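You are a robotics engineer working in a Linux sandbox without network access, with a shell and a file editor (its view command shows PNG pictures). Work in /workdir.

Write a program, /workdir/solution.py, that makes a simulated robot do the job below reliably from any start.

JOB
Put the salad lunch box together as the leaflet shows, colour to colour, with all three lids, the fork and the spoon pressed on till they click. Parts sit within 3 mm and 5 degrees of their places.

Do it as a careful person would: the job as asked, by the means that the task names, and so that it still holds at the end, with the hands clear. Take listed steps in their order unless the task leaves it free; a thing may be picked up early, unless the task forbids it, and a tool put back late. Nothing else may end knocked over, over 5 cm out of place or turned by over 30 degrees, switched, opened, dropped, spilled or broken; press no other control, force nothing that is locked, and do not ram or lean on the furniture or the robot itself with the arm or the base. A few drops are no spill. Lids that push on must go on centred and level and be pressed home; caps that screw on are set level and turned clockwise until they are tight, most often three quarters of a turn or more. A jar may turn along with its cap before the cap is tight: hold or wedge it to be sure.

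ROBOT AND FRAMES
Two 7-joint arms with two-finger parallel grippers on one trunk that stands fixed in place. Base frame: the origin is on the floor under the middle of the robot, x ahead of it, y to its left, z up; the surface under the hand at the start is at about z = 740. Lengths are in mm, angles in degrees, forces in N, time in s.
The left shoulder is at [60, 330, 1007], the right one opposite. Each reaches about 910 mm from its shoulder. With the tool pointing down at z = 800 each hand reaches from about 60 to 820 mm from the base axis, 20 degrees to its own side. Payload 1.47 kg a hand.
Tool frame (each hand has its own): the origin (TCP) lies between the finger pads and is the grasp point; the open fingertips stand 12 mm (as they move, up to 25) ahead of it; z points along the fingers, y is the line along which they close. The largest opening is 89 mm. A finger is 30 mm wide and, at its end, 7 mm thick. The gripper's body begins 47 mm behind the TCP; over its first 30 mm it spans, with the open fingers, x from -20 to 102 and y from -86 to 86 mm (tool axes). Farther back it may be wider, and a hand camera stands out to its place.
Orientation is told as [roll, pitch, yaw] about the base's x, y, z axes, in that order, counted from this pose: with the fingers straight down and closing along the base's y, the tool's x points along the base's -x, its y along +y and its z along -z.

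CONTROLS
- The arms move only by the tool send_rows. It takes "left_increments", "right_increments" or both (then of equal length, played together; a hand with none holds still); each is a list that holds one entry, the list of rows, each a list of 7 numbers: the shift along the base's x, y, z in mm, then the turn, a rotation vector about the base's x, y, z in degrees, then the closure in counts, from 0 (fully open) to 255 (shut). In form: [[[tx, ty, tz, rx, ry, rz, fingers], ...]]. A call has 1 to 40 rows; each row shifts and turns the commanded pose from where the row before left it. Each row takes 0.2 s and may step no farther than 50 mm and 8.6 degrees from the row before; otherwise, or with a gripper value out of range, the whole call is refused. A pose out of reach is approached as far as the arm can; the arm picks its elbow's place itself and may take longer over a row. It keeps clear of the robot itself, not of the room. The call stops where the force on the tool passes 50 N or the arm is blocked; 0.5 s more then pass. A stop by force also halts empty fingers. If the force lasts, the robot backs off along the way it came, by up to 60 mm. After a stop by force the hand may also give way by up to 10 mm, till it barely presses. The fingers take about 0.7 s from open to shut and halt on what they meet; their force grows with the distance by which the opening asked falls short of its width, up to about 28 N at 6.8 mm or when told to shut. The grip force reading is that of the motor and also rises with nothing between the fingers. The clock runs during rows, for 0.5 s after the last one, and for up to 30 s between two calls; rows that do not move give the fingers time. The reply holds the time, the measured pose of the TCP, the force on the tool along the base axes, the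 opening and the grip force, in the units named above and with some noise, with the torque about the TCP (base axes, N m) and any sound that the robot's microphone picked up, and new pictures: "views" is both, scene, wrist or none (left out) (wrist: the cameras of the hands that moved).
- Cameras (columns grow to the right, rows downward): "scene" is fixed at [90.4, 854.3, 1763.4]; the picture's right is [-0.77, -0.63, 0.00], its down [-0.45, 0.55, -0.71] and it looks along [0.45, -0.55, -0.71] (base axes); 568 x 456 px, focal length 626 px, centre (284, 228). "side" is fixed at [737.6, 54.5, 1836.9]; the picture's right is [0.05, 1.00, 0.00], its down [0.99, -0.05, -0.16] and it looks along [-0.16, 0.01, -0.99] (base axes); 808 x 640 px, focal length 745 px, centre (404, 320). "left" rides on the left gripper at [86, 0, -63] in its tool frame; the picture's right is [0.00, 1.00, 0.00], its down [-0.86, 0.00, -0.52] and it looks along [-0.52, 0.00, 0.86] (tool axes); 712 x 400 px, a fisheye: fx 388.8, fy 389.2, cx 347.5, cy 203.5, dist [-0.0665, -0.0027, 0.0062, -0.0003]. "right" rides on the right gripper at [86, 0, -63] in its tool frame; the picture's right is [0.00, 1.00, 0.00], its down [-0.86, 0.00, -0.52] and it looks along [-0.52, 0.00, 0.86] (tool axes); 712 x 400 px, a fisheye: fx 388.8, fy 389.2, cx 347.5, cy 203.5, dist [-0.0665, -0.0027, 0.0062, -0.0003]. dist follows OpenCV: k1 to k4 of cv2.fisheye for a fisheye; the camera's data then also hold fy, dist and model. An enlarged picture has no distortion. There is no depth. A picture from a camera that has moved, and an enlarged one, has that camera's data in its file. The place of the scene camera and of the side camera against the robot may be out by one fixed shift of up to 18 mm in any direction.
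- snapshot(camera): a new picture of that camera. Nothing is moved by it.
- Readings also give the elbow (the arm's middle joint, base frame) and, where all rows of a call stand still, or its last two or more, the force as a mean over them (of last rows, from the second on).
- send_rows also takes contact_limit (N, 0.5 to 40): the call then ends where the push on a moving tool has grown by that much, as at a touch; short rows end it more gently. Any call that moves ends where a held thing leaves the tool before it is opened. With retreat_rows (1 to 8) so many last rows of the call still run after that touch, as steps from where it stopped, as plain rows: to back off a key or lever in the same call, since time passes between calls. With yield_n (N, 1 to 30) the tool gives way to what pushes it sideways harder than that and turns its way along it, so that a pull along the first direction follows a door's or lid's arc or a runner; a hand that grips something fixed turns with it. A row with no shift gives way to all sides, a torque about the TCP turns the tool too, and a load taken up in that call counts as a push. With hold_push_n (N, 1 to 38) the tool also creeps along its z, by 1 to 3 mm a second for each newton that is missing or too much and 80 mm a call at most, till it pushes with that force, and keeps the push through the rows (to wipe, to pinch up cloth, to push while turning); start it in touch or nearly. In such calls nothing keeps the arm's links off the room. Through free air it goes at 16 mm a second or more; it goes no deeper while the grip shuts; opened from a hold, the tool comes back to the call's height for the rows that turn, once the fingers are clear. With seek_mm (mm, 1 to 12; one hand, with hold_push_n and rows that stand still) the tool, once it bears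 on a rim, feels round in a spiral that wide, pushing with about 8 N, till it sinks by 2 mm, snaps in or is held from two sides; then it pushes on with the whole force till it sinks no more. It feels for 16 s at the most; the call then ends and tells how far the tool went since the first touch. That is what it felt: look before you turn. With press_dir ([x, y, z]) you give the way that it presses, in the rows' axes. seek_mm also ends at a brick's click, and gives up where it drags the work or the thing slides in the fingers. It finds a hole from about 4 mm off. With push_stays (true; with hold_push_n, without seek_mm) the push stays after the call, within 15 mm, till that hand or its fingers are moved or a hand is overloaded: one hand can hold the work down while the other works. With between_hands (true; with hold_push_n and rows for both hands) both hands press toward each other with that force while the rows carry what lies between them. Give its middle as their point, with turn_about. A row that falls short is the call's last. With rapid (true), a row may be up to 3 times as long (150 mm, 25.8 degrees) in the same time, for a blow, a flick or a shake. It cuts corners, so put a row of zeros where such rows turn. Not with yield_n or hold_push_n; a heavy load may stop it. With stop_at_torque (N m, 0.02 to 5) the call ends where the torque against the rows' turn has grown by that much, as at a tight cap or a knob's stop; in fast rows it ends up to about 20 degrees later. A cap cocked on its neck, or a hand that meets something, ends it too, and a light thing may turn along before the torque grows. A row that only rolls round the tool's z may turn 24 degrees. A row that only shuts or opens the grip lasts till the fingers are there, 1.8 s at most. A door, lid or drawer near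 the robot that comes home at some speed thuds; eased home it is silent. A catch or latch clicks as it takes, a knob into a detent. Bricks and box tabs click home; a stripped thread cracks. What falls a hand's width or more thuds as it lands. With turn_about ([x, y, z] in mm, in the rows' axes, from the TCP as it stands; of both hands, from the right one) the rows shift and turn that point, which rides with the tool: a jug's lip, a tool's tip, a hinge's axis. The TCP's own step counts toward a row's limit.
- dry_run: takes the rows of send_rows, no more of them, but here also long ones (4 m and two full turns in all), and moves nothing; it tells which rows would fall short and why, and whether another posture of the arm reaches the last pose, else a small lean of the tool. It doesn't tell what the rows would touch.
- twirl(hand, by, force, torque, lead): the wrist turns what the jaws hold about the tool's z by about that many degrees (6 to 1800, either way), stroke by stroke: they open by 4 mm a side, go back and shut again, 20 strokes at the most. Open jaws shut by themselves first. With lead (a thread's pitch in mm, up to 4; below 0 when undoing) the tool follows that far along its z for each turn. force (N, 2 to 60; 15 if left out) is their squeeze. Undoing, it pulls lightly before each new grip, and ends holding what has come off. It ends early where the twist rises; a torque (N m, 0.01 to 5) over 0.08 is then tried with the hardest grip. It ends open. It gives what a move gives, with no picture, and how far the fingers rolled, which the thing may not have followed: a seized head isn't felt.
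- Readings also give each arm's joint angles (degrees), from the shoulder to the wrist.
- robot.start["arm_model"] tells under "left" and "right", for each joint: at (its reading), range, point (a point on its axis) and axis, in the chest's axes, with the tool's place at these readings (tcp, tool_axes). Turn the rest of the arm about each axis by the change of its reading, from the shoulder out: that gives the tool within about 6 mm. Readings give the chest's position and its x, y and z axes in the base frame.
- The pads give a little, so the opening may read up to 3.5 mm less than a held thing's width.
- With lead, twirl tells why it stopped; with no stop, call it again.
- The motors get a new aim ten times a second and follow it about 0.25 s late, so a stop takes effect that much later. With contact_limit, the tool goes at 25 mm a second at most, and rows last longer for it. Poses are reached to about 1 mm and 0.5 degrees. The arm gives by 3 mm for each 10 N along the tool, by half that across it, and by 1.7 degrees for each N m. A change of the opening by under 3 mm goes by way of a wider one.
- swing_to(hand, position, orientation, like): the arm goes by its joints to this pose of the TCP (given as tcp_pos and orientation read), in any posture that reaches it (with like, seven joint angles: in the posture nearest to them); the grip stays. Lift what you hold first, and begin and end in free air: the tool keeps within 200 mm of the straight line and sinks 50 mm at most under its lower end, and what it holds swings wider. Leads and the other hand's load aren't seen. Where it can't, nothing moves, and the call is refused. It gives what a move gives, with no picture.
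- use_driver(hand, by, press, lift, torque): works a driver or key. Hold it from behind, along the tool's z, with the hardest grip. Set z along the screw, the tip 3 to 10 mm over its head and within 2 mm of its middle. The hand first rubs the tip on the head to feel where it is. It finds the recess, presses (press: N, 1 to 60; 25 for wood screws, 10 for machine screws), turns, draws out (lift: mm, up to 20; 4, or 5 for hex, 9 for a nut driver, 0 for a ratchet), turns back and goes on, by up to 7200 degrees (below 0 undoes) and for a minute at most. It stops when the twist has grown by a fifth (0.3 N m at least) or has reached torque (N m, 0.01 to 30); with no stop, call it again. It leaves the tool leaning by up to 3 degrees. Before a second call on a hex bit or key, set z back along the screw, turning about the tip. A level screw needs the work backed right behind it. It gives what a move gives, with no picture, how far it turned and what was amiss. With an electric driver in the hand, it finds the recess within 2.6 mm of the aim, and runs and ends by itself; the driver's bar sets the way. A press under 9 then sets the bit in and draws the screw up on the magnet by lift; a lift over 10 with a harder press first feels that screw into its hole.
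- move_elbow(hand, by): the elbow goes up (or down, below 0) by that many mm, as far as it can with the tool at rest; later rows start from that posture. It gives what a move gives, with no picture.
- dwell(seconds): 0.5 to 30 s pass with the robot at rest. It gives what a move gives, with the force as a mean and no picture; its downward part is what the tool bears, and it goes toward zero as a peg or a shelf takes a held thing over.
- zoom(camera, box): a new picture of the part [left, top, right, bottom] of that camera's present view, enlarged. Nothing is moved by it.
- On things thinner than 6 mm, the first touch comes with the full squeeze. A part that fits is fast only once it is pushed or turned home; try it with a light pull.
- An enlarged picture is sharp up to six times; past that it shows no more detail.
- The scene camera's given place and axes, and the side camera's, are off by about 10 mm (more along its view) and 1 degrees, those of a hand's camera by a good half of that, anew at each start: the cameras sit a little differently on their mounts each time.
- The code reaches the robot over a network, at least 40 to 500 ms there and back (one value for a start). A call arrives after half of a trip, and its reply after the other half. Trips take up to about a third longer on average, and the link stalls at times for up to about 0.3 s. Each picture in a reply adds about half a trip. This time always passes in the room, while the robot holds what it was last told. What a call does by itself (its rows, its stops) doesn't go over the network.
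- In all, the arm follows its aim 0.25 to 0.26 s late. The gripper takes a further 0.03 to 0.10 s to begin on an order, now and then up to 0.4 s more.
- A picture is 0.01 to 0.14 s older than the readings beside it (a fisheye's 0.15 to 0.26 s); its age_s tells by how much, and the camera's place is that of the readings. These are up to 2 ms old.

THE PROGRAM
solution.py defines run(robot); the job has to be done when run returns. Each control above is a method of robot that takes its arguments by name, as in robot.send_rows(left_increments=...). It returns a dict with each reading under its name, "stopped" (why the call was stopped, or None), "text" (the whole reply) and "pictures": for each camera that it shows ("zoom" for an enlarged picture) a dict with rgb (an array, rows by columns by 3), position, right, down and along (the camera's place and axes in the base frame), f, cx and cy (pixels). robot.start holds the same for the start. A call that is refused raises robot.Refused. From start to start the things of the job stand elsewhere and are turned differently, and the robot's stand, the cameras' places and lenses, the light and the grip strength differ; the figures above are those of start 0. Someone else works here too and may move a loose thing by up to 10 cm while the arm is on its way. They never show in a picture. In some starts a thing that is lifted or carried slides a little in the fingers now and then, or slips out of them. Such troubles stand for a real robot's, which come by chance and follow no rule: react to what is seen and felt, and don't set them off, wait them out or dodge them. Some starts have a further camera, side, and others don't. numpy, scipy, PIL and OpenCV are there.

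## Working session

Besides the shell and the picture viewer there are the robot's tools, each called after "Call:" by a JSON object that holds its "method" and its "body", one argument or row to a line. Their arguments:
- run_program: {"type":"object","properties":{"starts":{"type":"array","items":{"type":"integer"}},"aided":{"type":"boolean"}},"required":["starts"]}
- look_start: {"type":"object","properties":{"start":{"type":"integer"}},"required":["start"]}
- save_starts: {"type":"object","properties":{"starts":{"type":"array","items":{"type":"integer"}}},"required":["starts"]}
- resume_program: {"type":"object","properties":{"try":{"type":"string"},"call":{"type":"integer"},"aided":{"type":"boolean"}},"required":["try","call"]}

Start 0 reads:
t: 0.0
left_tcp_pos: [352.3, 170.6, 1098.0]
left_orientation: [0.0, 0.0, -0.1]
left_contact_force: [1.0, 0.0, -0.1]
left_ft_torque: [-0.02, -0.02, -0.01]
left_width: 88.7
left_grasp_force: 0.1
left_joint angles: [61.3, -31.2, -23.6, 121.3, -12.0, 87.7, -138.7]
left_elbow: [25.3, 437.2, 1281.7]
right_tcp_pos: [365.9, -139.0, 1100.3]
right_orientation: [0.0, 0.0, 0.0]
right_contact_force: [-0.5, 0.3, -0.3]
right_ft_torque: [-0.01, 0.0, 0.02]
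right_width: 88.7
right_grasp_force: 0.0
right_joint angles: [58.3, -24.2, -20.3, 116.9, -8.2, 86.0, -139.8]
right_elbow: [35.4, -402.8, 1294.0]
chest position: [-0.1, -0.0, 1007.1]
chest axes: [[1.0, -0.0004, 0.0], [0.0004, 1.0, 0.0], [0.0, 0.0, 1.0]]
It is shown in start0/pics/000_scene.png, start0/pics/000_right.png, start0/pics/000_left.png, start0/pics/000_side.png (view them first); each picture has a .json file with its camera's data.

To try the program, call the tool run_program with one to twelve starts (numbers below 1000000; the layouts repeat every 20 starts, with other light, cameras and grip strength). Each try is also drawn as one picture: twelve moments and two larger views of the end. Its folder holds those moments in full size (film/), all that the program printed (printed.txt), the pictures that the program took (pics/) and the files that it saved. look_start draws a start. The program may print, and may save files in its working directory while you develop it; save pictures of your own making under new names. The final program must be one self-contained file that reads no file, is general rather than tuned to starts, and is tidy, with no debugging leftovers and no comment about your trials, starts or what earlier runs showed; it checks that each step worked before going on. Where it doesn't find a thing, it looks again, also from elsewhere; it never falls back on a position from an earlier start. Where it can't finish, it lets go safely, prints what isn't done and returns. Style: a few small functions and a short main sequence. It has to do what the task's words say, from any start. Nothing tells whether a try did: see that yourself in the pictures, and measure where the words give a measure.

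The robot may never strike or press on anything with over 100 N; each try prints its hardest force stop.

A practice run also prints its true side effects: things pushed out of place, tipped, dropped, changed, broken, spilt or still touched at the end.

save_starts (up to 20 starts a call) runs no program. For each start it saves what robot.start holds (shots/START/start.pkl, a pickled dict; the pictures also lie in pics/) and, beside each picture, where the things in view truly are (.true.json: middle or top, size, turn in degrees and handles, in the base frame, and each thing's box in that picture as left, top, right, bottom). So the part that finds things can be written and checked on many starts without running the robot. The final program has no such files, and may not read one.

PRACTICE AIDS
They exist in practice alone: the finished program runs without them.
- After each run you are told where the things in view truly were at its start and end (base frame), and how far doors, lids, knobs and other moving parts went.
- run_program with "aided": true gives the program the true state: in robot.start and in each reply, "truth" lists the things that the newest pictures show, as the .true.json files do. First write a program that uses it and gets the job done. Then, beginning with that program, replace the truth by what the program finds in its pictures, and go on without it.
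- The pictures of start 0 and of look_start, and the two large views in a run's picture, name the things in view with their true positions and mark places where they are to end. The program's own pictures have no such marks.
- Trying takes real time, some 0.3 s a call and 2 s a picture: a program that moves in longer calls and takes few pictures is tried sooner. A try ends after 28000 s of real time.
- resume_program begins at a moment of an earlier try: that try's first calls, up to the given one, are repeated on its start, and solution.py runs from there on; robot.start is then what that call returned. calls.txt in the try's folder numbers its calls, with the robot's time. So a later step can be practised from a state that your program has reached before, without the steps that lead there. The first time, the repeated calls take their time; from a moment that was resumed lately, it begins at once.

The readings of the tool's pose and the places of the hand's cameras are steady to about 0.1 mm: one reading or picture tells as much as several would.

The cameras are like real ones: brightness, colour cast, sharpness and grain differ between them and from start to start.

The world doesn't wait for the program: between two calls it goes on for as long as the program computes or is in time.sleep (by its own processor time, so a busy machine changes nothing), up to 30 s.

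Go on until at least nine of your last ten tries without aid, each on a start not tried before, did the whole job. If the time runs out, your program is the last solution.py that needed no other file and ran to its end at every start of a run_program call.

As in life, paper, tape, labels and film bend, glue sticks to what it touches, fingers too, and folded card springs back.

```bash
cd /workdir; ls -laR . | head -50; cat start0/pics/*.json; nproc; free -g; python3 -c "import cv2, numpy, scipy; print(cv2.__version__, numpy.__version__, scipy.__version__)"
```

```text
.:
total 16
drwxr-xr-x  4 agent agent 4096 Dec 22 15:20 .
drwxr-xr-x 22 root  root  4096 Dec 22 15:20 ..
drwxr-xr-x  2 agent agent 4096 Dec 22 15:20 pics
drwxr-xr-x  3 agent agent 4096 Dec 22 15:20 start0

./pics:
total 8
drwxr-xr-x 2 agent agent 4096 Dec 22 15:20 .
drwxr-xr-x 4 agent agent 4096 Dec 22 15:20 ..

./start0:
total 12
drwxr-xr-x 3 agent agent 4096 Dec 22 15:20 .
drwxr-xr-x 4 agent agent 4096 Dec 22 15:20 ..
drwxr-xr-x 2 agent agent 4096 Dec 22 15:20 pics

./start0/pics:
total 1760
drwxr-xr-x 2 agent agent   4096 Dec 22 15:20 .
drwxr-xr-x 3 agent agent   4096 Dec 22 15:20 ..
-rw-r--r-- 1 agent agent    271 Jan  1  1970 000_left.json
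-rw-r--r-- 1 agent agent 372986 Jan  1  1970 000_left.png
-rw-r--r-- 1 agent agent    272 Jan  1  1970 000_right.json
-rw-r--r-- 1 agent agent 354509 Jan  1  1970 000_right.png
-rw-r--r-- 1 agent agent    194 Jan  1  1970 000_scene.json
-rw-r--r-- 1 agent agent 387728 Jan  1  1970 000_scene.png
-rw-r--r-- 1 agent agent    194 Jan  1  1970 000_side.json
-rw-r--r-- 1 agent agent 651379 Jan  1  1970 000_side.png
{"position": [266.0, 171.8, 1161.4], "right": [-0.0005, 1.0, 0.0003], "down": [0.8565, 0.0002, 0.5163], "along": [0.5163, 0.0005, -0.8565], "f": 388.8, "cx": 347.5, "cy": 203.5, "fy": 389.2, "dist": [-0.0665, -0.0027, 0.0062, -0.0003], "model": "fisheye", "age_s": 0.221}{"position": [279.9, -139.0, 1163.2], "right": [-0.0006, 1.0, 0.0007], "down": [0.8566, 0.0001, 0.5161], "along": [0.5161, 0.0008, -0.8566], "f": 388.8, "cx": 347.5, "cy": 203.5, "fy": 389.2, "dist": [-0.0665, -0.0027, 0.0062, -0.0003], "model": "fisheye", "age_s": 0.155}{"position": [90.4, 854.3, 1763.4], "right": [-0.7741, -0.633, 0.0], "down": [-0.4471, 0.5467, -0.708], "along": [0.4482, -0.5481, -0.7062], "f": 626.4, "cx": 284.0, "cy": 228.0, "age_s": 0.091}{"position": [737.6, 54.5, 1836.9], "right": [0.0549, 0.9985, 0.0], "down": [0.9861, -0.0542, -0.1573], "along": [-0.1571, 0.0086, -0.9875], "f": 745.2, "cx": 404.0, "cy": 320.0, "age_s": 0.082}2
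               total        used        free      shared  buff/cache   available
Mem:               3           0           3           0           0           3
Swap:              0           0           0
4.12.0 2.3.5 1.16.1
```

View /workdir/start0/pics/000_scene.png

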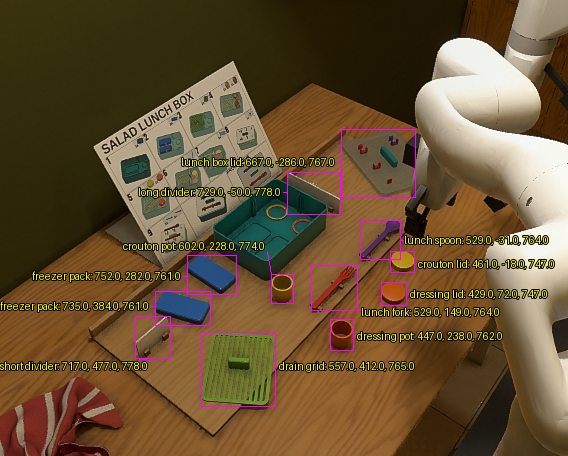

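View /workdir/start0/pics/000_side.png

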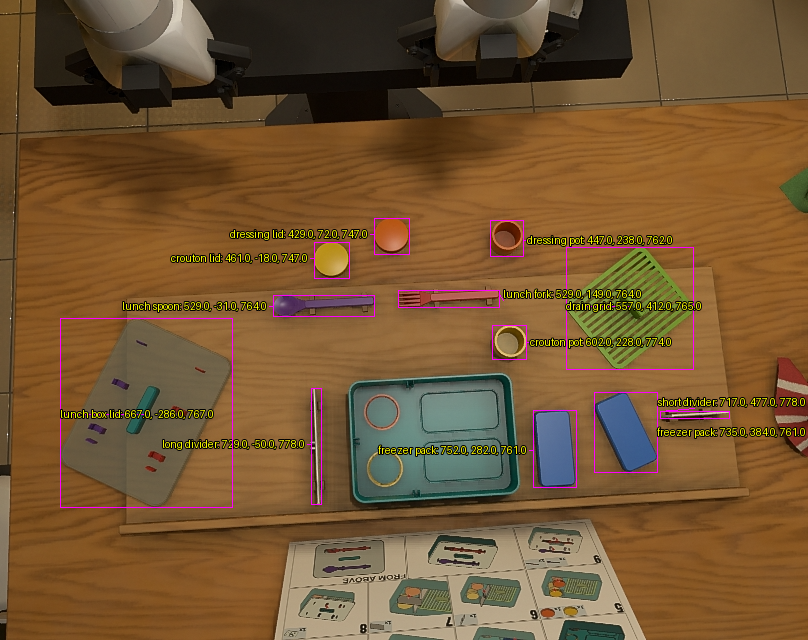

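View /workdir/start0/pics/000_left.png

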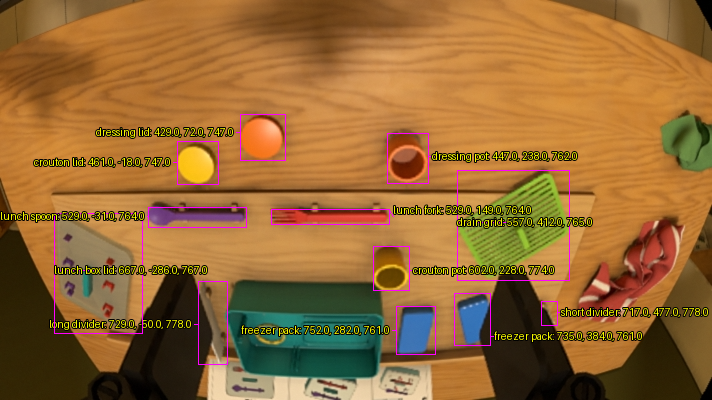

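View /workdir/start0/pics/000_right.png

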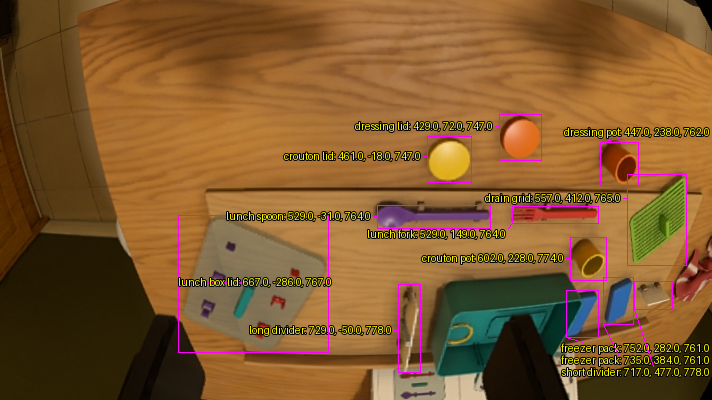

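Call:
{"method": "save_starts", "body": {
  "starts": [0,1,2,3,4,5,6,7,8,9,10,11,12,13,14,15,16,17,18,19]
}}

```text
shots/0: start.pkl, pics/000_scene.true.json, pics/000_right.true.json, pics/000_left.true.json, pics/000_side.true.json
shots/1: start.pkl, pics/000_scene.true.json, pics/000_right.true.json, pics/000_left.true.json, pics/000_side.true.json
shots/2: start.pkl, pics/000_scene.true.json, pics/000_right.true.json, pics/000_left.true.json, pics/000_side.true.json
shots/3: start.pkl, pics/000_scene.true.json, pics/000_right.true.json, pics/000_left.true.json, pics/000_side.true.json
shots/4: start.pkl, pics/000_scene.true.json, pics/000_right.true.json, pics/000_left.true.json, pics/000_side.true.json
shots/5: start.pkl, pics/000_scene.true.json, pics/000_right.true.json, pics/000_left.true.json, pics/000_side.true.json
shots/6: start.pkl, pics/000_scene.true.json, pics/000_right.true.json, pics/000_left.true.json, pics/000_side.true.json
shots/7: start.pkl, pics/000_scene.true.json, pics/000_right.true.json, pics/000_left.true.json, pics/000_side.true.json
shots/8: start.pkl, pics/000_scene.true.json, pics/000_right.true.json, pics/000_left.true.json, pics/000_side.true.json
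shots/9: start.pkl, pics/000_scene.true.json, pics/000_right.true.json, pics/000_left.true.json, pics/000_side.true.json
shots/10: start.pkl, pics/000_scene.true.json, pics/000_right.true.json, pics/000_left.true.json, pics/000_side.true.json
shots/11: start.pkl, pics/000_scene.true.json, pics/000_right.true.json, pics/000_left.true.json, pics/000_side.true.json
shots/12: start.pkl, pics/000_scene.true.json, pics/000_right.true.json, pics/000_left.true.json, pics/000_side.true.json
shots/13: start.pkl, pics/000_scene.true.json, pics/000_right.true.json, pics/000_left.true.json, pics/000_side.true.json
shots/14: start.pkl, pics/000_scene.true.json, pics/000_right.true.json, pics/000_left.true.json, pics/000_side.true.json
shots/15: start.pkl, pics/000_scene.true.json, pics/000_right.true.json, pics/000_left.true.json, pics/000_side.true.json
shots/16: start.pkl, pics/000_scene.true.json, pics/000_right.true.json, pics/000_left.true.json, pics/000_side.true.json
shots/17: start.pkl, pics/000_scene.true.json, pics/000_right.true.json, pics/000_left.true.json, pics/000_side.true.json
shots/18: start.pkl, pics/000_scene.true.json, pics/000_right.true.json, pics/000_left.true.json, pics/000_side.true.json
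shots/19: start.pkl, pics/000_scene.true.json, pics/000_right.true.json, pics/000_left.true.json, pics/000_side.true.json
```

```bash
cd /workdir; ls shots/0 shots/0/pics; for f in shots/0/pics/*side.true.json; do cat $f; done; ls shots/*/pics/*side.png | wc -l
```

```text
shots/0:
pics
start.pkl

shots/0/pics:
000_left.json
000_left.png
000_left.true.json
000_right.json
000_right.png
000_right.true.json
000_scene.json
000_scene.png
000_scene.true.json
000_side.json
000_side.png
000_side.true.json
{"time_s": 0.0, "things": [{"name": "freezer pack", "centre": [752.0, 282.0, 761.0], "size": [104.0, 50.0, 18.0], "yaw": 0.0, "tilt": 0, "foot_top_z": [752.0, 770.0], "box": [533, 410, 576, 487]}, {"name": "freezer pack", "centre": [735.0, 384.0, 761.0], "size": [104.0, 50.0, 18.0], "yaw": -160.0, "tilt": 0, "foot_top_z": [752.0, 770.0], "box": [594, 392, 657, 472]}, {"name": "drain grid", "centre": [557.0, 412.0, 765.0], "size": [124.0, 151.0, 27.0], "yaw": 34.0, "tilt": 0, "foot_top_z": [752.0, 779.0], "box": [566, 247, 693, 369]}, {"name": "long divider", "centre": [729.0, -50.0, 778.0], "size": [9.0, 153.0, 52.0], "yaw": -90.0, "tilt": 3, "foot_top_z": [752.0, 804.0], "box": [311, 388, 321, 504]}, {"name": "short divider", "centre": [717.0, 477.0, 778.0], "size": [3.0, 78.0, 52.0], "yaw": 0.0, "tilt": 0, "foot_top_z": [752.0, 804.0], "box": [660, 411, 729, 418]}, {"name": "dressing pot", "centre": [447.0, 238.0, 762.0], "size": [44.0, 44.0, 44.0], "yaw": -23.0, "tilt": 0, "foot_top_z": [740.0, 784.0], "box": [490, 220, 523, 256]}, {"name": "crouton pot", "centre": [602.0, 228.0, 774.0], "size": [44.0, 44.0, 44.0], "yaw": 104.0, "tilt": 0, "foot_top_z": [752.0, 796.0], "box": [492, 325, 526, 359]}, {"name": "dressing lid", "centre": [429.0, 72.0, 747.0], "size": [51.0, 51.0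, 14.0], "yaw": 62.0, "tilt": 0, "foot_top_z": [740.0, 754.0], "box": [374, 218, 409, 254]}, {"name": "crouton lid", "centre": [461.0, -18.0, 747.0], "size": [51.0, 51.0, 14.0], "yaw": 59.0, "tilt": 0, "foot_top_z": [740.0, 754.0], "box": [314, 242, 349, 278]}, {"name": "lunch box lid", "centre": [667.0, -286.0, 767.0], "size": [227.0, 167.0, 31.0], "yaw": 152.0, "tilt": 0, "foot_top_z": [752.0, 783.0], "box": [60, 318, 232, 507]}, {"name": "lunch fork", "centre": [529.0, 149.0, 764.0], "size": [145.0, 22.0, 8.0], "yaw": -90.0, "tilt": 0, "foot_top_z": [760.0, 768.0], "box": [398, 290, 499, 307]}, {"name": "lunch spoon", "centre": [529.0, -31.0, 764.0], "size": [145.0, 31.0, 8.0], "yaw": -90.0, "tilt": 0, "foot_top_z": [760.0, 768.0], "box": [273, 295, 374, 316]}]}20
```

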